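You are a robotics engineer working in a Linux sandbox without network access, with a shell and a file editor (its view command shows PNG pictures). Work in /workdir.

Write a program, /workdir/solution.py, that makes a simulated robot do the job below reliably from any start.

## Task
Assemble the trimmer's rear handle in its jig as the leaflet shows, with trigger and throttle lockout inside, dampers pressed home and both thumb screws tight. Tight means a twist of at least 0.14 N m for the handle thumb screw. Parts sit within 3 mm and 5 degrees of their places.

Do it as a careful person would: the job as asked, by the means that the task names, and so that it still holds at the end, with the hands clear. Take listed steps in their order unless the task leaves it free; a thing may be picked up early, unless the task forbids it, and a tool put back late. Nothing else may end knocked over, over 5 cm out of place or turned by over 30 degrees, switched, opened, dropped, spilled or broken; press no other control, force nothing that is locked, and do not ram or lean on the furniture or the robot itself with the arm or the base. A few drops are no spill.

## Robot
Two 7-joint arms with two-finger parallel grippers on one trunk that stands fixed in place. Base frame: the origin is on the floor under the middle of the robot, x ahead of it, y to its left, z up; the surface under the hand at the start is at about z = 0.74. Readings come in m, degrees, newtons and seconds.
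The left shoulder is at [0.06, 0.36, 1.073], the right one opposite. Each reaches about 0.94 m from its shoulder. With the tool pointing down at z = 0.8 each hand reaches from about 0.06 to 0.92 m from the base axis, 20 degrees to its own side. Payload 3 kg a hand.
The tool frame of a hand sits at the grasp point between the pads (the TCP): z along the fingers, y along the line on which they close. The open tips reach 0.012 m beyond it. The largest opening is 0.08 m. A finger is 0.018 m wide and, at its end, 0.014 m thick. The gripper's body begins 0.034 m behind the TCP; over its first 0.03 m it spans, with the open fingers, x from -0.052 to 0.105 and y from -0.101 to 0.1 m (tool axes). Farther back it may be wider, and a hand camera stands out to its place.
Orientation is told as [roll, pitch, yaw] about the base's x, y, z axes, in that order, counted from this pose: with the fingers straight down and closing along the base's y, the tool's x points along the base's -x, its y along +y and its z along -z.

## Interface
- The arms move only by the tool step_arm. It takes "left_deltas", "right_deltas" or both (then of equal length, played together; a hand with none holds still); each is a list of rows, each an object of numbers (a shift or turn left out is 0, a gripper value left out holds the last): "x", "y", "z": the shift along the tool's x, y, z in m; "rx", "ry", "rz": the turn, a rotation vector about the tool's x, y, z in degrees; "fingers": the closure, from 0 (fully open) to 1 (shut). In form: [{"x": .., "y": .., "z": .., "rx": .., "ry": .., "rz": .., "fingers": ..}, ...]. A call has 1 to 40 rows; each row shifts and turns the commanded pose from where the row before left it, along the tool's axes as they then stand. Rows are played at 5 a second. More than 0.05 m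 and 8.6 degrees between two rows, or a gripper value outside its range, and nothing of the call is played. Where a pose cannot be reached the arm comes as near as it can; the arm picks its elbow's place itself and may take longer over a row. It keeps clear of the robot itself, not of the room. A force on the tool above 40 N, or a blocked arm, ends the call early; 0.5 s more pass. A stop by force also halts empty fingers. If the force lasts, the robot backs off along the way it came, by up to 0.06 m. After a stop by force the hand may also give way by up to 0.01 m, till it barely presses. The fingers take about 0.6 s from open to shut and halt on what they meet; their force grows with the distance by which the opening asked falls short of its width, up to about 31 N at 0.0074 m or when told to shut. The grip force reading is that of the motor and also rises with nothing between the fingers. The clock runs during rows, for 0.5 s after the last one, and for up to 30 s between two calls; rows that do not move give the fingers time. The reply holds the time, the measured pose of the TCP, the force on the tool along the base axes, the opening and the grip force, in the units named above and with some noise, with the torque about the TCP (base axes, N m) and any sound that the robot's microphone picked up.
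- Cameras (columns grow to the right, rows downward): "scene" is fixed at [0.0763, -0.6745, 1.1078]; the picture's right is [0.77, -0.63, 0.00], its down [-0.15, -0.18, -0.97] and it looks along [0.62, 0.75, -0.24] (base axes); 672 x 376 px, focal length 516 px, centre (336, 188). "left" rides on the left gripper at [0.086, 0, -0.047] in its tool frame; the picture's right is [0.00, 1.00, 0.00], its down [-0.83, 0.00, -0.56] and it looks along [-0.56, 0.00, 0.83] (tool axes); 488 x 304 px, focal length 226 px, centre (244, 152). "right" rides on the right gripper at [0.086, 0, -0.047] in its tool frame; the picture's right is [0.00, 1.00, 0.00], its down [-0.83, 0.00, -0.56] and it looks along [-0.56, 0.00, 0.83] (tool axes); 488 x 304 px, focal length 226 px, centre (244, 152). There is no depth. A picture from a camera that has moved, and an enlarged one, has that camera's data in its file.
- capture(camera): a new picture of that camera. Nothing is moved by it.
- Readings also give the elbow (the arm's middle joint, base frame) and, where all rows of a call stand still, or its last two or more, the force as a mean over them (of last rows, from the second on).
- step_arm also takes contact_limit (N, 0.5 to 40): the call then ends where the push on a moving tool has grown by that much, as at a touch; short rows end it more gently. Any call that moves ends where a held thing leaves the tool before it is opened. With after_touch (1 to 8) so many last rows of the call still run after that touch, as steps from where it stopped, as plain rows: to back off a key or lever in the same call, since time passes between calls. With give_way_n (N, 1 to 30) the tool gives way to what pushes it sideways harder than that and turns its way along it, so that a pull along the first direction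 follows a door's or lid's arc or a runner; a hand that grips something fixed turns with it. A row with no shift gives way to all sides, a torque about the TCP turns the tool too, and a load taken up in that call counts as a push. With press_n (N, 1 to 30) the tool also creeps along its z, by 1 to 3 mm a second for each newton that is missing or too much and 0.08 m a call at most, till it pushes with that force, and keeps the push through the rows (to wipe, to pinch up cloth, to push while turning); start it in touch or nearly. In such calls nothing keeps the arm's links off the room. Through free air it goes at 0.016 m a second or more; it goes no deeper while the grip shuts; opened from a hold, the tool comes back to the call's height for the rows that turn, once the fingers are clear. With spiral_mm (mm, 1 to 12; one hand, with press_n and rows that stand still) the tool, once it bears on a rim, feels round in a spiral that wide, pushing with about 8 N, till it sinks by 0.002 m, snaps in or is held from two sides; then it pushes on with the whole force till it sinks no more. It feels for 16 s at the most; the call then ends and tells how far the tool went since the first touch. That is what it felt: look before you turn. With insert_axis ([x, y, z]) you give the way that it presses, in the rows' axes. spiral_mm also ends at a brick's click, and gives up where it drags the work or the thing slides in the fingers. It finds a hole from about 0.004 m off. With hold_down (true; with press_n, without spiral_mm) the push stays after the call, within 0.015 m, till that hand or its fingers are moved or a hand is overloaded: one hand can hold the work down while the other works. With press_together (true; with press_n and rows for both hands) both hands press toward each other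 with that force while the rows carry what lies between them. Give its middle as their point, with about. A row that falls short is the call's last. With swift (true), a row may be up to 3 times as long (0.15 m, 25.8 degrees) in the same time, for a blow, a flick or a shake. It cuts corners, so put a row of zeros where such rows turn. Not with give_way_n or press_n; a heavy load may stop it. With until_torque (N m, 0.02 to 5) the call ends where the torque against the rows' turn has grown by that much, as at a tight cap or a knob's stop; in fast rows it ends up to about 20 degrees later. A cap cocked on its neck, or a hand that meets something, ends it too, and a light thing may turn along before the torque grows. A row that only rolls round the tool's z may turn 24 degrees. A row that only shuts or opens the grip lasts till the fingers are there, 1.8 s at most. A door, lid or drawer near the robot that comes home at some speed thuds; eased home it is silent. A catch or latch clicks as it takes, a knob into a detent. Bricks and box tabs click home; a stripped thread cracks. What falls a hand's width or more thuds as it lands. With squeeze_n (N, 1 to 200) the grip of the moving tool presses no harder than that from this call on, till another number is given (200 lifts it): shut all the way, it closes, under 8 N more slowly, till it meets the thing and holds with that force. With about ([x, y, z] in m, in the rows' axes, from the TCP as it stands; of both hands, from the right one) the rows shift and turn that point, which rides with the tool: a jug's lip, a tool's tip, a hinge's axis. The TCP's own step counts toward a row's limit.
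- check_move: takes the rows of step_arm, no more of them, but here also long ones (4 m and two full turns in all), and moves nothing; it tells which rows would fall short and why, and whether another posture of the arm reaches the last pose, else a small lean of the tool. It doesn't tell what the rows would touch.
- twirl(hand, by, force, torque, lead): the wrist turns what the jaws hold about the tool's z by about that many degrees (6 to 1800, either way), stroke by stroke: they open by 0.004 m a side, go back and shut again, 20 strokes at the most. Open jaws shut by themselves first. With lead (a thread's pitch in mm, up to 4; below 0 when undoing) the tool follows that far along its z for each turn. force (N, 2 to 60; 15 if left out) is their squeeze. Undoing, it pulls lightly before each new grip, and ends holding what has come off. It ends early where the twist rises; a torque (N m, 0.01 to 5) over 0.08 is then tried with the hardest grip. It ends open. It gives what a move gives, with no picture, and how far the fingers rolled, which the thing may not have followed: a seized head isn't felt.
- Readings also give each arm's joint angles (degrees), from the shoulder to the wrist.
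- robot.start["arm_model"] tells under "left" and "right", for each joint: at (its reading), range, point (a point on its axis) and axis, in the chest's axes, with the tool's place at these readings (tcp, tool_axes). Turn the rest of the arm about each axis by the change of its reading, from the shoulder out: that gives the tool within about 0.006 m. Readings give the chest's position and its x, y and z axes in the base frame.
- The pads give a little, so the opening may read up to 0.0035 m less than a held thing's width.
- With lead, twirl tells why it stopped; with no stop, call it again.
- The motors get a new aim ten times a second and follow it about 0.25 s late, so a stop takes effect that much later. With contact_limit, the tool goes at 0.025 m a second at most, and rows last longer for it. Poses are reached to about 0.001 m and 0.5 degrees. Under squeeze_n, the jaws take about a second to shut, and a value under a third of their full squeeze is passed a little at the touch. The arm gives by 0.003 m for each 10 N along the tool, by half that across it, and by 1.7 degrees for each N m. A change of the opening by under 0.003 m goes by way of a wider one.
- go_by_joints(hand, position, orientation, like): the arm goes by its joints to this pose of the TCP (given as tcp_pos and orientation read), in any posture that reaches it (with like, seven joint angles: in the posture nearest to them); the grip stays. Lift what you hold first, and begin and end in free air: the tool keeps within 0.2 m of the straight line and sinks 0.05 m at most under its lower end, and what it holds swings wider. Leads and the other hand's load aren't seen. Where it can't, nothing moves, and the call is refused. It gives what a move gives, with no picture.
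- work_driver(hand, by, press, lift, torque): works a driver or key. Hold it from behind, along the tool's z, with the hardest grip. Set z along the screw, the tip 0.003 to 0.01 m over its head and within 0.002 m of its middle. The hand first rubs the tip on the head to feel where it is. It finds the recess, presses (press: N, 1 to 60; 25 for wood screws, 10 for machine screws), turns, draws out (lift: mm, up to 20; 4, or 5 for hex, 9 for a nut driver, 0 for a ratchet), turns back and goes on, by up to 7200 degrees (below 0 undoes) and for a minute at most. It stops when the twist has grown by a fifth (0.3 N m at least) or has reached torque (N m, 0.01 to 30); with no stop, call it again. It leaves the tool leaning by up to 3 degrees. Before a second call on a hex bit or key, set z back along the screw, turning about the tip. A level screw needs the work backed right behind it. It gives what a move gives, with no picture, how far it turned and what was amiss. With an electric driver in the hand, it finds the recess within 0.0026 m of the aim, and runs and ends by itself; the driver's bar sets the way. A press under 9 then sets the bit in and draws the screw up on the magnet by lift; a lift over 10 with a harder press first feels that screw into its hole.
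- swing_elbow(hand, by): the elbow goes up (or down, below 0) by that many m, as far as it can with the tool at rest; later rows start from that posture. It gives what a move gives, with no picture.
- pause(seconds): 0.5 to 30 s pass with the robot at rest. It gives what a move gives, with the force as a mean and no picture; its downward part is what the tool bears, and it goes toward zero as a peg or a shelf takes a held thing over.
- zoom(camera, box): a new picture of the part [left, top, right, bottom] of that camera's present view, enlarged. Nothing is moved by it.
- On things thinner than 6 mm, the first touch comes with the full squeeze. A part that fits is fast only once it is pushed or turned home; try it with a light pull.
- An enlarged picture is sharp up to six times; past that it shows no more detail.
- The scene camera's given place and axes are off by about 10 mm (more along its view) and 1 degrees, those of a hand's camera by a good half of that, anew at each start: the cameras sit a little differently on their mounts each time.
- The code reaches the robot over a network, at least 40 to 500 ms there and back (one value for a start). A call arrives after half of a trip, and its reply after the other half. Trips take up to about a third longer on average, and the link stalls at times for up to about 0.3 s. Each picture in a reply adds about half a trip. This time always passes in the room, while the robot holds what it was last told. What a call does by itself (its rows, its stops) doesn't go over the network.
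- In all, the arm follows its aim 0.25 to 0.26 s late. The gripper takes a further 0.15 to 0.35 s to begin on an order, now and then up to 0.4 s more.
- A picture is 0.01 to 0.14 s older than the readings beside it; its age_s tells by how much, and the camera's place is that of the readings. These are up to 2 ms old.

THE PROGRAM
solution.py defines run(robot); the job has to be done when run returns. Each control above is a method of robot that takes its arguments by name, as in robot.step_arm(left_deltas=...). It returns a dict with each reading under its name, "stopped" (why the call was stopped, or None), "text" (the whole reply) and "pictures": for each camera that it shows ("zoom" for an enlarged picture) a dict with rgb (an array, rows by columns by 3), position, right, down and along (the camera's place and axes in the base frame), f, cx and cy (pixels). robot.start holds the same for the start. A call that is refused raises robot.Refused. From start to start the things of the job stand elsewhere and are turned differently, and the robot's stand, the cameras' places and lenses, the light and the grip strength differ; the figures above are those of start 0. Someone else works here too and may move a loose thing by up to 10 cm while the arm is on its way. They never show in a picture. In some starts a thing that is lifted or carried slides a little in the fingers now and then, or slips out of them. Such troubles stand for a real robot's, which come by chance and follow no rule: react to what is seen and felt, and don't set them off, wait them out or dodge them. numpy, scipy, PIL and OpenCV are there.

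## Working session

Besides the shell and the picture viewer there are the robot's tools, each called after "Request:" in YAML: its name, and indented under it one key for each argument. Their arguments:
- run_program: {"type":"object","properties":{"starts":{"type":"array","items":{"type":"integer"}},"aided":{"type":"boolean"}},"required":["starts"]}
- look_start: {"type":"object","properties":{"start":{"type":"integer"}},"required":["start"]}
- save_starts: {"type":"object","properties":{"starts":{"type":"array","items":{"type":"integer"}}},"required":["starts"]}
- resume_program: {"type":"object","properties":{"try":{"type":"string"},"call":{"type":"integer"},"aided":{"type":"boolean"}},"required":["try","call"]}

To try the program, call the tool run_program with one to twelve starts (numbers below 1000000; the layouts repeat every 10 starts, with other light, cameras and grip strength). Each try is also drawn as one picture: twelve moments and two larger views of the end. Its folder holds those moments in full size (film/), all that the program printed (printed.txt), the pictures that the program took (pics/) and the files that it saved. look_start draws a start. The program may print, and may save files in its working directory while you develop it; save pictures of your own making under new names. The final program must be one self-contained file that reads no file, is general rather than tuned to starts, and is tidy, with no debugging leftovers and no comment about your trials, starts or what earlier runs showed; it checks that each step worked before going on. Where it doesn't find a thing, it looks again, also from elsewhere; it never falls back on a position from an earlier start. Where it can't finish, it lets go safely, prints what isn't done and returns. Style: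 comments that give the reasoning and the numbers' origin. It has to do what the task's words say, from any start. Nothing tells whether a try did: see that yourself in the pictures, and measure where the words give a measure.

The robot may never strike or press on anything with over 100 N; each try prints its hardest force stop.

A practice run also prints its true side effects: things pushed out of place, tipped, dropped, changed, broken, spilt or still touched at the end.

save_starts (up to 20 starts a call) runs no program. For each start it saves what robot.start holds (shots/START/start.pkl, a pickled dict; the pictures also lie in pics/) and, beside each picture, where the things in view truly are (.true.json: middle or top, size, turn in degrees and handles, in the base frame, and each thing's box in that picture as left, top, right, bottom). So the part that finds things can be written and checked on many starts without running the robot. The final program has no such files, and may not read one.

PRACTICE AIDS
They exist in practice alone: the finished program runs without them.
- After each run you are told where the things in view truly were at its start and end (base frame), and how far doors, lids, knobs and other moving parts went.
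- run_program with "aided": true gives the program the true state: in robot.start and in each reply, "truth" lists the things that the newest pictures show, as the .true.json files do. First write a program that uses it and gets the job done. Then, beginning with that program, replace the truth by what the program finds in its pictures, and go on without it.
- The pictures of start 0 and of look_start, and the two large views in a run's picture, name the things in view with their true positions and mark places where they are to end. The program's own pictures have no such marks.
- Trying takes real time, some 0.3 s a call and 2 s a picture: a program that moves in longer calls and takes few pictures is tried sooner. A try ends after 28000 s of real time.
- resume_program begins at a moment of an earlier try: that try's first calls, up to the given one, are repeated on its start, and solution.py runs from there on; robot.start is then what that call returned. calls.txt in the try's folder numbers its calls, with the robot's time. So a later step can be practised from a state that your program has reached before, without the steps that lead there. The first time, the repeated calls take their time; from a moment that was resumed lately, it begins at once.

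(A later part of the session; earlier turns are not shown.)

```bash
cd /workdir/src; wc -l *; cat a_geometry.py b_parts.py
```

```text
  192 a_geometry.py
  112 b_parts.py
  363 c_vision.py
  252 d_arm.py
  145 e_plan.py
  339 f_bench.py
  386 g_job.py
 1789 total
import collections
import functools
import itertools
import math
import operator

import cv2
import numpy as np
from scipy.spatial.transform import Rotation

inv = np.linalg.inv
first = operator.itemgetter(0)


# ---------------------------------------------------------------- frames and solids

def frame(x=0.0, y=0.0, z=0.0, yaw=0.0, pitch=0.0):
    """A pose as a 4 x 4 matrix: pitched about y, then turned about z, then shifted."""
    c, s = math.cos(math.radians(yaw)), math.sin(math.radians(yaw))
    a, b = math.cos(math.radians(pitch)), math.sin(math.radians(pitch))
    return np.array([[c * a, -s, c * b, x], [s * a, c, s * b, y], [-b, 0, a, z], [0, 0, 0, 1]])


def nudge(six):
    """A pose from a shift and a rotation vector."""
    pose = np.eye(4)
    pose[:3, :3] = cv2.Rodrigues(np.radians(np.asarray(six[3:6], float)))[0]
    pose[:3, 3] = six[:3]
    return pose


def as_six(pose):
    return np.r_[pose[:3, 3], Rotation.from_matrix(pose[:3, :3]).as_rotvec(degrees=True)]


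def raised(pose, by):
    return frame(z=by) @ pose


def carry(pose, points):
    return np.asarray(points, float) @ pose[:3, :3].T + pose[:3, 3]


def wrap(angle):
    return (angle + 180) % 360 - 180


def yaw_of(pose):
    """The turn about the vertical, read from the y axis, which a pitch leaves alone."""
    return math.degrees(math.atan2(-pose[0, 1], pose[1, 1]))


def lean_of(pose):
    """The angle between the pose's z axis and the vertical."""
    return math.degrees(math.acos(np.clip(pose[2, 2], -1, 1)))


def about(pose, point, turn):
    """The pose, turned about one of its own points by a turn given in the base's axes."""
    centre = frame(*carry(pose, point))
    return centre @ turn @ inv(centre) @ pose


def eased(pose, point, by):
    """The pose, turned about one of its points by up to that angle toward upright."""
    axis = np.cross(pose[:3, 2], (0, 0, 1))
    return about(pose, point, nudge(np.r_[0, 0, 0, axis * min(by, lean_of(pose)) / max(np.linalg.norm(axis), 1e-9)]))


def circle(radius, x=0.0, y=0.0, sides=32):
    angles = np.arange(sides) * 2 * np.pi / sides
    return np.c_[x + radius * np.cos(angles), y + radius * np.sin(angles)]


def box(x0, x1, y0, y1):
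    return np.array([(x0, y0), (x1, y0), (x1, y1), (x0, y1)], float)


def rounded(corners):
    """A polygon from (x, y, radius) corners, each replaced by an arc of that radius."""
    corners = np.array(corners, float)
    points = []
    for before, here, after in zip(np.roll(corners, 1, 0), corners, np.roll(corners, -1, 0)):
        heading = math.atan2(here[1] - before[1], here[0] - before[0])
        turn = math.radians(wrap(math.degrees(math.atan2(after[1] - here[1], after[0] - here[0]) - heading)))
        radius = math.copysign(here[2], turn)
        along = np.array([math.cos(heading), math.sin(heading)])
        centre = here[:2] - along * radius * math.tan(turn / 2) + radius * np.array([-along[1], along[0]])
        for angle in heading + turn * np.linspace(0, 1, 7 if here[2] else 1):
            points.append(centre + radius * np.array([math.sin(angle), -math.cos(angle)]))
    return np.array(points)


def divided(outline, longest=20):
    """The outline with corners added, so that a side may leave the picture piece by piece."""
    pairs = zip(outline, np.roll(outline, -1, 0))
    return np.vstack([np.linspace(a, b, int(np.linalg.norm(b - a) // longest) + 1, False) for a, b in pairs])


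def inset(outline, by):
    """The anticlockwise outline with each side moved inward."""
    side = np.roll(outline, -1, 0) - outline
    normal = np.c_[-side[:, 1], side[:, 0]] / np.linalg.norm(side, axis=1)[:, None]
    other = np.roll(normal, 1, 0)
    return outline + by * (normal + other) / (1 + (normal * other).sum(1))[:, None]


def prism(outline, bottom, top, bevel=0.0, window=None):
    """Rings (level, corner, xyz) of an upright prism with bevelled rims, and perhaps a window."""
    def ring(z, by):
        points = inset(outline, by)
        if window is not None:  # one polygon: round the outside, across, and back round the window
            inner = inset(window, -by)[::-1]
            points = np.vstack([points, points[:1], inner[-1:], inner])
        return np.c_[points, np.full(len(points), z)]

    if not bevel:
        return np.array([ring(bottom, 0), ring(top, 0)])
    return np.array([ring(bottom, bevel), ring(bottom + bevel, 0), ring(top - bevel, 0), ring(top, bevel)])


def rod(radius, start, length, yaw, bevel=0.0):
    """Rings of a level cylinder that runs from a point toward that yaw."""
    return carry(frame(*start, yaw, 90), prism(circle(radius, sides=20), 0, length, bevel))


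class Solid:
    """A union of closed bodies, each given as stacked rings; knows its silhouette from any eye."""

    def __init__(self, *bodies):
        self.bodies = bodies
        self.vertices = np.concatenate([body.reshape(-1, 3) for body in bodies])
        self.faces, edges, start = [], [], 0
        for body in bodies:
            levels, n = body.shape[:2]
            index = start + np.arange(levels * n).reshape(levels, n)
            sides = len(self.faces) + np.arange((levels - 1) * n).reshape(levels - 1, n)
            beside = np.vstack([np.full(n, sides.max() + 1), sides, np.full(n, sides.max() + 2)])
            after = np.roll(index, -1, 1)
            self.faces += list(np.stack([index[:-1], after[:-1], after[1:], index[1:]], -1).reshape(-1, 4))
            self.faces += [index[0, ::-1], index[-1]]
            edges.append(np.stack([index, after, beside[:-1], beside[1:]], -1).reshape(-1, 4))
            edges.append(np.stack([index[:-1], index[1:], sides, np.roll(sides, 1, 1)], -1).reshape(-1, 4))
            start += levels * n
        self.edges = np.concatenate(edges)  # two vertices, then the two faces that meet there
        corners = [self.vertices[face] for face in self.faces]
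        self.centres = np.array([c.mean(0) for c in corners])
        self.normals = np.array([np.cross(c, np.roll(c, -1, 0)).sum(0) for c in corners])
        low, high = self.vertices.min(0), self.vertices.max(0)
        self.middle, self.height = (low + high) / 2, high[2]
        self.radius = np.linalg.norm(self.vertices - self.middle, axis=1).max()

    def facing(self, in_camera):
        return ((inv(in_camera)[:3, 3] - self.centres) * self.normals).sum(1) > 0

    def mask(self, view, in_camera):
        picture = np.zeros(view.shape, np.uint8)
        pixels = np.round(16 * view.pixels(carry(in_camera, self.vertices))).astype(np.int32)
        for k in np.flatnonzero(self.facing(in_camera)):
            cv2.fillPoly(picture, [pixels[self.faces[k]]], 1, shift=4)
        return picture

    def silhouette(self, view, in_camera, count):
        """Evenly spread points of the silhouette, and their outward normals in the picture."""
        facing, corners = self.facing(in_camera), view.pixels(carry(in_camera, self.vertices))
        edges = self.edges[facing[self.edges[:, 2]] != facing[self.edges[:, 3]]]
        edges = edges[view.contains(corners)[edges[:, :2]].any(1)]
        if not len(edges):
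            return np.zeros((0, 3)), np.zeros((0, 2))
        flat = corners[edges[:, 1]] - corners[edges[:, 0]]
        length = np.linalg.norm(flat, axis=1) + 1e-9
        ends = np.cumsum(length)
        marks = (np.arange(count) + 0.5) * ends[-1] / count
        k = np.searchsorted(ends, marks)
        share = ((ends[k] - marks) / length[k])[:, None]
        points = self.vertices[edges[k, 0]] * share + self.vertices[edges[k, 1]] * (1 - share)
        normals = np.c_[flat[k, 1], -flat[k, 0]] / length[k, None]
        pixels, mask = view.pixels(carry(in_camera, points)), self.mask(view, in_camera)
        ahead, behind = sample(mask, pixels + 2 * normals), sample(mask, pixels - 2 * normals)
        keep = (ahead != behind) & view.contains(pixels)
        return points[keep], np.where(ahead[:, None] > 0, -normals, normals)[keep]


def sample(picture, pixels, outside=0):
    """The picture's values at any array of (column, row) places."""
    places = np.asarray(pixels, np.float32)
    if not places.size:
        return np.zeros(places.shape[:-1], picture.dtype)
    table = places.reshape(len(places), -1, 2)
    way = cv2.INTER_LINEAR if picture.dtype == np.float32 else cv2.INTER_NEAREST
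    values = cv2.remap(picture, table, None, way, borderMode=cv2.BORDER_CONSTANT, borderValue=outside)
    return values.reshape(places.shape[:-1] + picture.shape[2:])


# ---------------------------------------------------------------- the handle and its parts
# All sizes were measured on the parts by triangulation with the hand cameras. The jig's frame has x
# along the handle toward its dampers, y toward the lockout, and z = 0 on the board. Each part's frame
# has its origin on its axis (or pivot) at its foot.

BOARD = 12.0  # the jig board's top over the table
FRONT = 215.0  # the bench reaches 224 mm from the jig's origin toward the robot
BLOCK = (44.0, 120.0, 26.0)  # the wooden screw block
TALLEST = 45.0  # of the other things within reach, the line head's housing is the tallest, at 42 mm
FLOOR = 4.0  # the lower shell's floor, on which the inner parts stand
WALL = 14.0  # the height of either shell
OUTLINE = divided(rounded([(x, y, 16) for x, y in [
    (101, -62), (101, 26), (66, 62), (-25, 52), (-92, 24), (-112, -14), (-109, -62)]]))
WINDOW = divided(rounded([(x, y, 11.5) for x, y in [
    (48, -38), (54, -9), (36, 20), (-19, 16), (-70, -6), (-84, -22), (-83, -38)]]))
WALL_GAPS = [(-55, 20, 30, 70), (19, 44, 5, 25), (77, 89, 35, 55), (95, 105, -25, -13)]  # x and y ranges
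INSERTS = [(65, -19), (-96, -34)]  # the brass nuts for the thumb screws; their tops are level with the wall
PINS = [(80, 4), (80, -43), (0, 29), (40, 38), (-56, 20), (20, -50), (-84.5, 4.5)]
PIN_TOP = 23.0
# The shell's two pockets and the jig's six stops: x, y, yaw, length, width and top.
BLOCKS = [(91.5, -19, 0, 18, 18, WALL), (75, 35.5, -45.8, 26, 18, WALL), (43, 64, 6, 24, 10, 11), (-76, 35, 23, 24, 10, 11),
          (-116, -29, 93, 24, 10, 11), (-68, -67, 0, 28, 10, 11), (60, -67, 0, 28, 10, 11), (106, 4.5, 90, 22, 10, 11)]


def in_gap(points):
    x, y = points[..., 0], points[..., 1]
    return np.any([(x > x0) & (x < x1) & (y > y0) & (y < y1) for x0, x1, y0, y1 in WALL_GAPS], 0)


def wall(outline):
    """Pieces of the 3 mm wall that runs inside an outline."""
    outer = divided(outline, 5)
    inner = inset(outer, 3)
    pieces = np.stack([outer, np.roll(outer, -1, 0), np.roll(inner, -1, 0), inner], 1)
    return [prism(piece, 0, WALL) for piece in pieces[~in_gap(pieces.mean(1))]]


JIG = Solid(prism(box(-130, 125, -88, 88), -BOARD, 0), prism(OUTLINE, 0, FLOOR, window=WINDOW),
            *wall(OUTLINE), *wall(inset(WINDOW, -3)),
            *[prism(circle(6, x, y, 12), 0, WALL) for x, y in INSERTS],
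            *[prism(circle(2.7, x, y, 8), 0, PIN_TOP) for x, y in PINS],
            *[carry(frame(x, y, 0, yaw), prism(box(-a / 2, a / 2, -b / 2, b / 2), 0, top)) for x, y, yaw, a, b, top in BLOCKS])


class Kind:
    """What is known of a sort of part.

    colour: its class in COLOURS.  entry: how far over its seat it first meets its pin or pocket.
    grips: (x, y, direction of closing, width, cost) of the places where the fingers may take it.
    tips: heights of the fingertips over its foot; the higher one clears the lower shell's wall.
    marks: further (solid, colour) that it is known by.  traits: "round" if its outline is the same
    at any yaw, "any yaw" if its yaw doesn't matter, "reversible" if it looks the same upside down,
    "flat" if it is much wider than high.
    """

    def __init__(self, name, solid, colour, entry=0.0, grips=(), tips=(4.0, 11.5), marks=(), traits=()):
        self.name, self.solid, self.colour, self.entry = name, solid, colour, entry
        self.grips, self.tips, self.looks = grips, tips, [(solid, colour), *marks]
        self.round, self.any_yaw, self.reversible, self.flat = (
            trait in traits for trait in ("round", "any yaw", "reversible", "flat"))
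        self.points = np.vstack([solid.vertices, (0, 0, 0)])  # with a screw's tip


def all_round(width):
    return [(0, 0, direction, width, 0) for direction in range(0, 180, 15)]


def disc(radius, x, y, z):
    return Solid(prism(circle(radius, x, y), z - 0.05, z))


def lever(corners):
    return Solid(prism(rounded(corners), 0, 19, 0.5), prism(circle(7.95), 0, 19, 0.5))


LOWER_SHELL = Kind("lower shell", Solid(prism(OUTLINE, 0, WALL, window=WINDOW)), "grey",
                   marks=[(disc(6.2, x, y, WALL), "brass") for x, y in INSERTS])
DAMPER = Kind("damper", Solid(prism(circle(9), 0, 19, 1.4)), "blue", 17, all_round(18),
              traits=("round", "any yaw", "reversible"))
GUIDE = Kind("cable guide", Solid(prism(box(-6, 6, -6, 6), 0, 18, 0.3), rod(3.3, (0, 0, 8.9), 18.1, 0, 0.7)),
             "yellow", 11, [(0, 0, 90, 12, 0), (0, 0, 0, 12, 0), (6.05, 0, 0, 24.1, 8)], (4.0, 13.1), traits=("reversible",))
SWITCH = Kind("stop switch", Solid(prism(box(-9.9, 9.9, -6.5, 6.5), 0, 18, 0.3),
                                   prism(box(-4.8, 4.8, 5, 15.7), 2.6, 14.9, 0.8)),
              "red", 11, [(0, 0, 0, 20, 0), (0, 4.6, 90, 22.2, 6)], traits=("reversible",))
COIL, WIRE, LEG, SPRING_TOP = 4.5, 0.65, 6.0, 17.5  # the spring's upper leg leaves the coil on x, and runs along y
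# Pinched from other directions than these four, the spring turns in the fingers until it is in one of them.
SPRING = Kind("return spring", Solid(prism(circle(5.2), 0.4, 17.8, 0.5)), "striped", 20,
              [(0, 0, direction, 10.5, direction < 90) for direction in (22.5, 67.5, 112.5, 157.5)],
              traits=("round", "reversible"))
TRIGGER = Kind("trigger", lever([(-4.4, 8, 2), (-19, 2.1, 2), (-19.2, -25.8, 0), (-32.1, -36.7, 2),
                                 (-30.1, -44.9, 2), (-10.1, -41.1, 2), (0.9, -28.2, 2), (7.9, -1, 0)]),
               "yellow", 20, [(-21, -38.7, -49.8, 17.5, 1), (-6.5, -15, 0, 25, 0)], traits=("flat",))
LOCKOUT = Kind("throttle lockout", lever([(-7, 3.7, 0), (7, -3, 0), (17, 13, 0), (52, 23, 0), (64.9, 21.9, 0),
                                          (66, 13, 2), (74, 13.1, 2), (75, 47, 2), (40, 43.1, 2), (8.1, 25.3, 2)]),
               "red", 20, [(6.2, 9.8, -33.5, 15.3, 0), (33, 28.5, -68, 21, 1)], traits=("flat",))
UPPER_SHELL = Kind("upper shell", Solid(prism(OUTLINE, 0, WALL, 1.2, WINDOW)), "dark grey", 10,
                   [(x, -50, 90, 24, abs(x + 5) / 30) for x in (-60, -40, -20, 0, 25)]
                   + [(-97, -30, 3, 26.5, 3), (76, -23, -6, 50, 3), (-50, 22, 113, 36, 2)], (1.8,),
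                   marks=[(disc(3.2, x, y, WALL), "hole") for x, y in INSERTS], traits=("flat",))
KNOB = 24.0  # the shank's length, under the 10 mm high knob
SCREW = Kind("thumb screw", Solid(prism(circle(10.75), KNOB + 0.1, KNOB + 9.9, 0.3)), "dark grey", WALL, all_round(22),
             (KNOB - 4, KNOB + 1), traits=("round", "any yaw"))
FALLEN_SCREW = Kind(SCREW.name, SCREW.solid, "black", traits=("round",))  # it may lie on the dark grey shell

# The leaflet's steps 2 to 9 (step 1, the lower shell, is in the jig): each part and its seat.
# A screw's seat is where it stands on its nut before it is turned.
STEPS = [(DAMPER, frame(80, 4, FLOOR)), (DAMPER, frame(80, -43, FLOOR)),
         (GUIDE, frame(91.55, -18.9, FLOOR)), (SWITCH, frame(75.9, 36.6, FLOOR, -45.8)),
         (SPRING, frame(0, 29, FLOOR)), (TRIGGER, frame(40, 38, FLOOR)), (LOCKOUT, frame(-56, 20, FLOOR)),
         (UPPER_SHELL, frame(0, 0, WALL))] + [(SCREW, frame(x, y, WALL)) for x, y in INSERTS]
```

```bash
cd /workdir/src; cat c_vision.py
```

```text
# ---------------------------------------------------------------- seeing
# Colours are told by log(red / green) and log(blue / green), less those of the table in the same
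# picture; that takes out exposure, shadow and the camera's colour cast. Each class is a score of
# those two and of the log brightness, with the scores at which it begins and at which it is sure.

COLOURS = {
    "blue": (lambda a, b, light: b - a, 0.7, 1.3),
    "red": (lambda a, b, light: a, 0.22, 0.6),
    "yellow": (lambda a, b, light: -b - np.maximum(a, -3 * a - 0.3), 0.12, 0.5),
    "brass": (lambda a, b, light: np.exp(light) * (0.35 - b), 0.15, 0.5),
    "grey": (lambda a, b, light: np.minimum(b, 1.2 - b), 0.04, 0.3),
    "dark grey": (lambda a, b, light: np.minimum(b.clip(-0.1, 0.5), 2 - 2 * b) - 0.5 * light, 0.1, 0.75),
    "hole": (lambda a, b, light: -light, 0.6, 2.2),
}


# The hand camera's pose in the tool's frame, from the told places of its pictures.
CAMERA = frame(85.85, 0, -47.4, 0, -34.22) @ frame(yaw=90)


def chroma(rgb):
    logs = np.log(cv2.GaussianBlur(rgb.astype(np.float32), (0, 0), 0.7) + 4)
    return np.dstack([logs[..., 0] - logs[..., 1], logs[..., 2] - logs[..., 1], logs.mean(2)])


def stripes(light, scale):
    """How plainly each place is striped at the spring's pitch of 2 mm (a little less when seen aslant).
    The coil mirrors what is round it, so it has no colour of its own."""
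    small = cv2.resize(light, None, fx=4 / scale, fy=4 / scale, interpolation=cv2.INTER_AREA)
    fine = (small - cv2.GaussianBlur(small, (0, 0), 3)).clip(-0.05, 0.05)  # cut, so that one hard edge doesn't count
    u, v = np.mgrid[-20:21, -20:21] / 4
    energy = 0
    for angle in np.radians(np.arange(0, 180, 12)):
        along, across = u * math.cos(angle) + v * math.sin(angle), v * math.cos(angle) - u * math.sin(angle)
        window = np.exp(-(along / 2.2) ** 2 / 2 - across ** 2 / 2)
        waves = [(window / window.sum() * wave(2 * np.pi * along / 1.9)).astype(np.float32) for wave in (np.cos, np.sin)]
        energy = np.maximum(energy, np.hypot(*[cv2.filter2D(fine, -1, wave) for wave in waves]))
    return (cv2.resize(energy, light.shape[::-1]) - 0.008) / 0.012


class Lens:
    """A pinhole: picture size, focal length and centre."""

    def __init__(self, shape, f, centre):
        self.shape, self.f, self.centre = shape, f, np.asarray(centre, float)

    def pixels(self, points):
        return self.centre + self.f * points[..., :2] / np.maximum(points[..., 2:], 1.0)

    def contains(self, pixels):
        return ((pixels >= 0) & (pixels <= np.array(self.shape[::-1]) - 1)).all(-1)


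class View(Lens):
    """A hand camera's picture (one, or a square of tiles) and the pose it was taken from."""

    def __init__(self, arm, boxes):
        self.boxes = [[int(edge) for edge in box] for box in boxes]
        tiles = [arm.link.call("zoom", camera=arm.side, box=box)["pictures"]["zoom"] for box in self.boxes]
        told = tiles[0]
        self.tiles = [chroma(tile["rgb"]) for tile in tiles]
        super().__init__(self.joined(self.tiles).shape[:2], told["f"], (told["cx"] - 0.5, told["cy"] - 0.5))
        self.arm, self.opening, self.told = arm, arm.opening, np.eye(4)
        axes = np.array([told["right"], told["down"], told["along"]], float).T
        self.told[:3, :3] = Rotation.from_matrix(axes).as_matrix()
        self.told[:3, 3] = 1000 * np.asarray(told["position"])
        self.offset = self.told[:3, 3] - carry(arm.pose, CAMERA[:3, 3])
        self.relative = self.hidden = None
        self.explained = {}  # by colour, where things of that colour are known to be

    @staticmethod
    def joined(tiles):
        n = math.isqrt(len(tiles))
        return np.vstack([np.hstack(tiles[k:k + n]) for k in range(0, n * n, n)])

    @property
    def nominal(self):
        return frame(*-self.arm.offset) @ self.told

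    @property
    def camera(self):
        return self.nominal @ self.arm.mount

    @property
    def tool(self):
        return self.nominal @ inv(CAMERA)

    def project(self, points):
        return self.pixels(carry(inv(self.camera), points))

    def on_level(self, pixel, z):
        camera = self.camera
        ray = camera[:3, :3] @ np.r_[(np.asarray(pixel) - self.centre) / self.f, 1]
        return camera[:3, 3] + ray * (z - camera[2, 3]) / min(ray[2], -0.05)

    def colours(self):
        """Both chromas and the brightness against the table's; each tile has its own exposure."""
        if self.relative is None:
            tiles = []
            for tile in self.tiles:
                few = tile[::4, ::4].reshape(-1, 3)
                table = few[np.abs(few[:, :2] - self.arm.table_colour).max(1) < 0.13]
                plenty = len(table) > 0.15 * len(few)
                level = np.median(table, 0) if plenty else np.r_[self.arm.table_colour, np.percentile(few[:, 2], 75)]
                tiles.append(tile - level.astype(np.float32))
            self.relative = self.joined(tiles)
        return cv2.split(self.relative)

    def fingers(self):
        """Where the fingers are in the picture, with a margin that is wide until the camera is calibrated."""
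        margin = 0.8 if self.arm.calibrated else 12
        if self.hidden is None or self.hidden[0] != margin:
            bodies = [prism(box(-9.5 - margin, 9.5 + margin, *sorted([side * (self.opening / 2 - margin), side * (
                self.opening / 2 + thick + margin)])), -30, end + margin)
                for side in (-1, 1) for thick, end in ((15.5, 12), (22, -7))]
            self.hidden = margin, Solid(*bodies).mask(self, inv(self.camera) @ self.tool) > 0
        return self.hidden[1]

    def likeness(self, colour, scale=1.0):
        """From 0 to 1, how much each pixel is of that colour; NaN behind the fingers and where it is
        explained. scale is in px/mm."""
        a, b, light = self.colours()
        if colour == "striped":
            picture = stripes(light, scale)
        elif colour == "black":  # darker than the shells, whose brightness is taken from the picture if it can be
            shell = light[self.explained["dark grey"]]
            picture = ((np.median(shell) if len(shell) > 0.1 * light.size else -0.8) - light - 0.15) / 0.6
        else:
            score, low, high = COLOURS[colour]
            picture = (score(a, b, light) - low) / (high - low)
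        picture = picture.clip(0, 1).astype(np.float32)
        picture[self.fingers() | self.explained.get(colour, False)] = np.nan
        return picture

    def scale(self, point):
        return self.f / max(20.0, carry(inv(self.camera), point)[2])


def find_edges(likeness, pixels, normals, reach):
    """Along each normal, the offset of the steepest fall in likeness, and its height (NaN if hidden)."""
    offsets = np.arange(-reach - 2, reach + 3.0)
    profile = sample(likeness, pixels[:, None] + offsets[:, None] * normals[:, None], np.nan)
    fall = (profile[:, :-4] + profile[:, 1:-3] - profile[:, 3:-1] - profile[:, 4:]) / 2
    hidden = np.isnan(fall[:, reach])
    fall = np.nan_to_num(fall)
    k = np.clip(np.argmax(fall * (1 - 0.4 * (offsets[2:-2] / reach) ** 2), 1), 1, 2 * reach - 1)
    before, peak, after = (fall[np.arange(len(k)), k + j] for j in (-1, 0, 1))
    fine = np.clip(0.5 * (before - after) / np.minimum(before - 2 * peak + after, -1e-6), -1, 1)
    return k - reach + fine, np.where(hidden, np.nan, peak)


def fit(kind, views, in_cameras, spread, reach, trusted=None, heights=None):
    """Moves the part's silhouette onto the edges of its colour.

    in_cameras(x) gives the part's pose in each view's camera; x starts at zero and is expected within
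    spread. reach is the first search range in mm. Points that aren't trusted, or that the heights hide,
    are left out. Returns x and the share of the silhouette that then lies on an edge in the worst view.
    """
    # Further unknowns, in pixels: each picture's own shift (0.002 of its focal length, for what the
    # calibration leaves), and last how far a colour's edge lies outside the true one.
    n = len(spread)
    prior = 1 / np.r_[spread, np.repeat([0.002 * view.f for view in views], 2), 0.5] ** 2
    x, steps = np.zeros(len(prior)), 0.01 * np.eye(n)
    looks = [(k, view, solid, view.likeness(colour, view.f / max(20.0, pose[2, 3])))
             for k, (view, pose) in enumerate(zip(views, in_cameras(x[:n]))) for solid, colour in kind.looks]
    for halvings in (0, 0.5, 1, 2, 3, 4, 9, 9):
        poses, shifted = in_cameras(x[:n]), [in_cameras(x[:n] + step) for step in steps]
        slopes, misses, ranges, owners, looked = [], [], [], [], np.zeros(len(views))
        for k, view, solid, likeness in looks:
            pose, own = poses[k], slice(n + 2 * k, n + 2 * k + 2)
            points, normals = solid.silhouette(view, pose, int(65 * solid.radius ** 0.5))
            keep = trusted(points) if trusted else np.ones(len(points), bool)
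            if heights:
                keep &= heights.in_sight(carry(view.camera @ pose, points), view.camera[:3, 3])
            points, normals = points[keep], normals[keep]
            if not len(points):
                continue
            pixels, seen = view.pixels(carry(pose, points)), carry(pose, points)
            span = int(np.clip(max(reach / 2 ** halvings, 0.5) * view.f / np.median(seen[:, 2]), 3, 60))
            offset, height = find_edges(likeness, pixels + x[own] + x[-1] * normals, normals, span)
            looked[k] += np.isfinite(height).sum()
            good = height > 0.25
            moved = np.stack([view.pixels(carry(other[k], points)) - pixels for other in shifted], 1) / 0.01
            slope = np.zeros((len(points), len(x)))
            slope[:, :n], slope[:, own], slope[:, -1] = (moved * normals[:, None]).sum(2), normals, 1
            slopes.append(slope[good])
            misses.append(offset[good])
            ranges.append(np.full(good.sum(), span))
            owners += [k] * good.sum()
        if sum(map(len, misses)) < 20:
            return x[:n], 0.0
        slopes, misses, ranges = np.vstack(slopes), np.concatenate(misses), np.concatenate(ranges)
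        change = np.zeros(len(x))
        for _ in range(5):
            # Neighbouring points err together, so some twenty of them count as one.
            weights = 0.05 / (0.2 * ranges) ** 2 / (1 + ((misses - slopes @ change) / (0.45 * ranges)) ** 2) ** 2
            weights *= (ranges / 3) ** 1.5
            weighted = slopes.T * weights
            change = np.linalg.solve(weighted @ slopes + np.diag(prior), weighted @ misses - prior * x)
        x += change
    fitting = np.bincount(owners, np.abs(misses - slopes @ change) < 0.6 * ranges, len(views))
    return x[:n], (fitting / np.maximum(looked, 1))[looked >= 0.1 * looked.max()].min()


class Patch(Lens):
    """A coarse cut-out of a likeness round a point, in which a solid's silhouettes are tried up to roam mm off."""

    def __init__(self, solid, view, likeness, point, roam):
        self.solid, self.to_camera, self.pixel = solid, inv(view.camera), view.project(point)
        scale = min(view.scale(point), 28 / solid.radius)
        self.shrink, self.roam = scale / view.scale(point), int(roam * scale) + 1
        half = int(1.45 * solid.radius * scale) + 5
        warp = np.c_[self.shrink * np.eye(2), half + self.roam - self.shrink * self.pixel]
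        self.patch = np.nan_to_num(cv2.warpAffine(likeness, warp, (2 * (half + self.roam) + 1,) * 2, borderValue=np.nan), nan=0.3)
        super().__init__((2 * half + 1,) * 2, view.f * self.shrink, (view.centre - self.pixel) * self.shrink + half)

    def response(self, pose):
        """For each shift of the silhouette, the likeness inside it less that around it."""
        inside = self.solid.mask(self, self.to_camera @ pose)
        around = cv2.dilate(inside, np.ones((3, 3)), iterations=3) - inside
        template = inside / max(1, inside.sum()) - around / max(1, around.sum())
        return cv2.matchTemplate(self.patch, template.astype(np.float32), cv2.TM_CCORR)


def detect_spring(view, level):
    """The spring's sides mirror the table, so it is found by its top: a grey ring round a dark bore."""
    spacing, top = 0.7, level + SPRING_TOP
    x, y = view.on_level(view.centre, top)[:2]
    extent = min(400, (view.camera[2, 3] - top) * 1.2 * view.shape[1] / 2 / view.f)
    steps = np.arange(-extent, extent, spacing)
    spots = np.stack(np.broadcast_arrays(x + steps[np.abs(steps) < 260, None], y + steps, top), -1)
    a, b, light = view.colours()
    pixels = view.project(spots)
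    grey, light = sample(np.where(view.fingers(), 0, np.minimum(b - a, 0.5)), pixels), sample(light, pixels)
    distance = np.hypot(*np.mgrid[-14:15, -14:15]) * spacing

    def mean(picture, inner, outer):
        kernel = ((distance >= inner) & (distance < outer)).astype(np.float32)
        return cv2.filter2D(picture, -1, kernel / kernel.sum())

    # Against table or wood the ring stands out by being grey, against the shell by being light.
    ring_light, ring_grey = mean(light, 4, 5.2), mean(grey, 4, 5.2)
    standing_out = np.maximum(ring_grey - np.abs(mean(grey, 7.5, 9.8)),
                              np.minimum(ring_grey, 0.3 * (ring_light - mean(light, 7.5, 9.8))))
    score = np.minimum(ring_light - mean(light, 0, 3), standing_out / 0.2)
    peaks = np.argwhere((score > 0.3) & (score == cv2.dilate(score, np.ones((15, 15)))))
    return [(min(1.0, 0.3 + score[i, j] / 2), frame(*spots[i, j, :2], level)) for i, j in peaks]


def detect(kind, view, level):
    """Every place in a wide view where the part may stand on that level, as (score, pose)."""
    if kind is SPRING:
        return detect_spring(view, level)
    likeness = view.likeness(kind.colour)
    blobs = cv2.morphologyEx((likeness > 0.5).astype(np.uint8), cv2.MORPH_CLOSE, np.ones((3, 3)))
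    _, _, stats, centres = cv2.connectedComponentsWithStats(blobs)
    solid, found = kind.solid, []
    turns = [frame(yaw=yaw) @ frame(*-solid.middle) for yaw in ([0] if kind.round else range(0, 360, 10))]
    for (_, _, width, height, area), pixel in zip(stats[1:], centres[1:]):
        point = view.on_level(pixel, level + solid.middle[2])
        scale = view.scale(point)
        if 0.12 < area / (np.pi * (solid.radius * scale) ** 2) < 2.5:
            roam = max(0.4 * solid.radius, max(width, height) / scale / 2 - 0.8 * solid.radius)
            patch = Patch(solid, view, likeness, point, roam)
            (_, score, _, at), turn = max(((cv2.minMaxLoc(patch.response(frame(*point) @ turn)), turn) for turn in turns),
                                          key=lambda tried: tried[0][1])
            if score > 0.45:
                found.append((score, frame(*view.on_level(pixel + (np.array(at) - patch.roam) / patch.shrink, point[2])) @ turn))
    return found


def refine(kind, views, pose, reach=6.0, spread=(5, 5, 1, 0.01, 0.01, 10), axes=np.eye(4), **options):
    """The part's pose fitted to the views, and the share of its silhouette that fits. spread is how
    far the pose may be off along and about these axes, through the part's middle."""
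    centre = axes.copy()
    centre[:3, 3] = carry(pose, kind.solid.middle)
    cameras = [inv(view.camera) @ centre for view in views]
    rest = inv(centre) @ pose
    x, share = fit(kind, views, lambda x: [camera @ nudge(x) @ rest for camera in cameras], spread, reach, **options)
    return centre @ nudge(x) @ rest, share


@functools.cache
def attitudes(kind):
    """Poses with the part's middle at the origin, some 18 degrees apart, for every way that it can lie.
    The upper shell is too wide to topple, and needs finer steps."""
    step, most = (8, 16) if kind is UPPER_SHELL else (18, 90 if kind.reversible or kind.round else 180)
    return [frame(yaw=heading, pitch=lean) @ frame(yaw=spin) @ frame(*-kind.solid.middle)
            for lean in range(0, most + 1, step)
            for heading in np.linspace(0, 360, max(1, round(360 / step * math.sin(math.radians(lean)))), False)
            for spin in range(0, 1 if kind.round else 360, step)]


def recognise(kind, views, point, heights):
    """The pose that best explains close views from several sides, however the part lies near the point,
    and how well it does. Every attitude is tried at every spot of a grid, and the best are refined."""
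    solid, roam = kind.solid, 8 + 0.5 * kind.solid.radius
    likenesses = [view.likeness(kind.colour, view.scale(point)) for view in views]
    spots = point + np.mgrid[-12:13, -12:13, -12:13].reshape(3, -1).T * roam / 12
    spots = spots[(spots[:, 2] > heights.grid.min() + 3) & (spots[:, 2] < heights.grid.min() + 65)]
    patches = [Patch(solid, view, likeness, point, 1.5 * roam) for view, likeness in zip(views, likenesses)]
    places = [(view.project(spots) - patch.pixel) * patch.shrink + patch.roam for view, patch in zip(views, patches)]
    starts = []
    for attitude in attitudes(kind):
        scores = sum(sample(patch.response(frame(*point) @ attitude), at) for patch, at in zip(patches, places))
        starts.append((scores.max(), frame(*spots[scores.argmax()]) @ attitude))
    fits = []
    for _, pose in sorted(starts, key=first)[-8:]:
        pose, share = refine(kind, views, pose, 3 + 0.06 * solid.radius, (5, 5, 5, 15, 15, 15), heights=heights)
        score = np.mean([Patch(solid, view, likeness, carry(pose, solid.middle), 0).response(pose).max()
                         for view, likeness in zip(views, likenesses)])
        corners = carry(pose, solid.vertices)
        if corners[:, 2].min() > heights.grid.min() - 3:
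            fits.append(((share + score) / 2, pose))
        note('   start', round(_ / len(views), 2), 'share', share, 'score', score, carry(pose, solid.middle), lean_of(pose))
    return max(fits, key=first, default=(0.0, None))


def spring_from_above(views, pose):
    """The upright spring's pose from pictures straight down its bore, and how plainly they show it. Its
    top turn mirrors the ceiling as a white ring; its yaw puts the upper leg's sides and end on edges."""
    steps, yaws = np.arange(-140, 141) / 10, np.arange(0, 360, 0.5)
    spots = carry(pose, np.stack(np.broadcast_arrays(steps, steps[:, None], SPRING_TOP), -1))
    radius = np.hypot(*np.mgrid[-60:61, -60:61]) / 10
    inside, ring, outside = (((radius > COIL + a) & (radius < COIL + b)).astype(np.float32)
                             for a, b in ((-1.1, -0.6), (-0.4, 0.4), (0.6, 1.1)))
    kernel = ring / ring.sum() - (inside / inside.sum() + outside / outside.sum()) / 2
    # For each of the three edges, a row of points just on the leg and one just beside it.
    along, across = np.linspace(3.2, LEG - 0.3, 8), np.linspace(-0.35, 0.35, 8)
    rows = [[np.broadcast_arrays(COIL + side * (WIRE + off), along) for off in (-0.25, 0.25)] for side in (-1, 1)]
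    rows = np.moveaxis(rows + [[np.broadcast_arrays(COIL + across, LEG + off) for off in (-0.3, 0.3)]], 2, -1)
    rows = np.array([rows @ frame(yaw=yaw)[:2, :2].T for yaw in yaws])
    centres, contrasts, evidence = [], [], np.zeros(len(yaws))
    for view in views:
        picture = cv2.GaussianBlur(sample(np.dstack(view.colours()), view.project(spots)), (0, 0), 1)
        _, contrast, _, at = cv2.minMaxLoc(cv2.filter2D(picture[..., 1:].sum(2), -1, kernel)[80:-80, 80:-80])
        centres.append(steps[np.add(at, 80)])
        contrasts.append(contrast)
        on, beside = np.moveaxis(sample(picture, 10 * (rows + centres[-1] - steps[0])).mean(3) * (2, 2, 1), 2, 0)
        evidence += np.log(0.04 + np.linalg.norm(on - beside, axis=2)).sum(1)
    return pose @ frame(*np.mean(centres, 0), 0, yaws[np.argmax(evidence)]), min(contrasts)


def edge_directions(view, scale):
    """Each pixel's edge direction as a doubled angle, which a change of light or background leaves alone."""
    picture = cv2.GaussianBlur(np.dstack(view.colours()), (0, 0), max(0.7, 0.1 * scale))
    dy, dx = np.gradient(picture * np.float32(scale), axis=(0, 1))
    energy = (dx * dx + dy * dy).sum(2) + 0.3 ** 2  # an edge counts from a contrast of 30 % per mm on
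    return np.dstack([(dx * dx - dy * dy).sum(2), 2 * (dx * dy).sum(2)]) / energy[..., None]


def slide(kind, before, after, held):
    """Compares two pictures of a part in the fingers: its shift in mm, and how well it matches unshifted."""
    pose = inv(before.camera) @ before.tool @ held
    scale = before.scale(before.tool[:3, 3])
    roam = int(6 * scale)
    inside = cv2.dilate(kind.solid.mask(before, pose), np.ones((int(scale) | 1,) * 2)) * ~before.fingers()
    old = edge_directions(before, scale) * inside[..., None]
    new = np.pad(edge_directions(after, scale), ((roam, roam), (roam, roam), (0, 0)))
    scores = cv2.matchTemplate(new, old, cv2.TM_CCORR) / (old * old).sum()
    return (np.array(cv2.minMaxLoc(scores)[3]) - roam) / scale, scores[roam, roam], scores.max()
```

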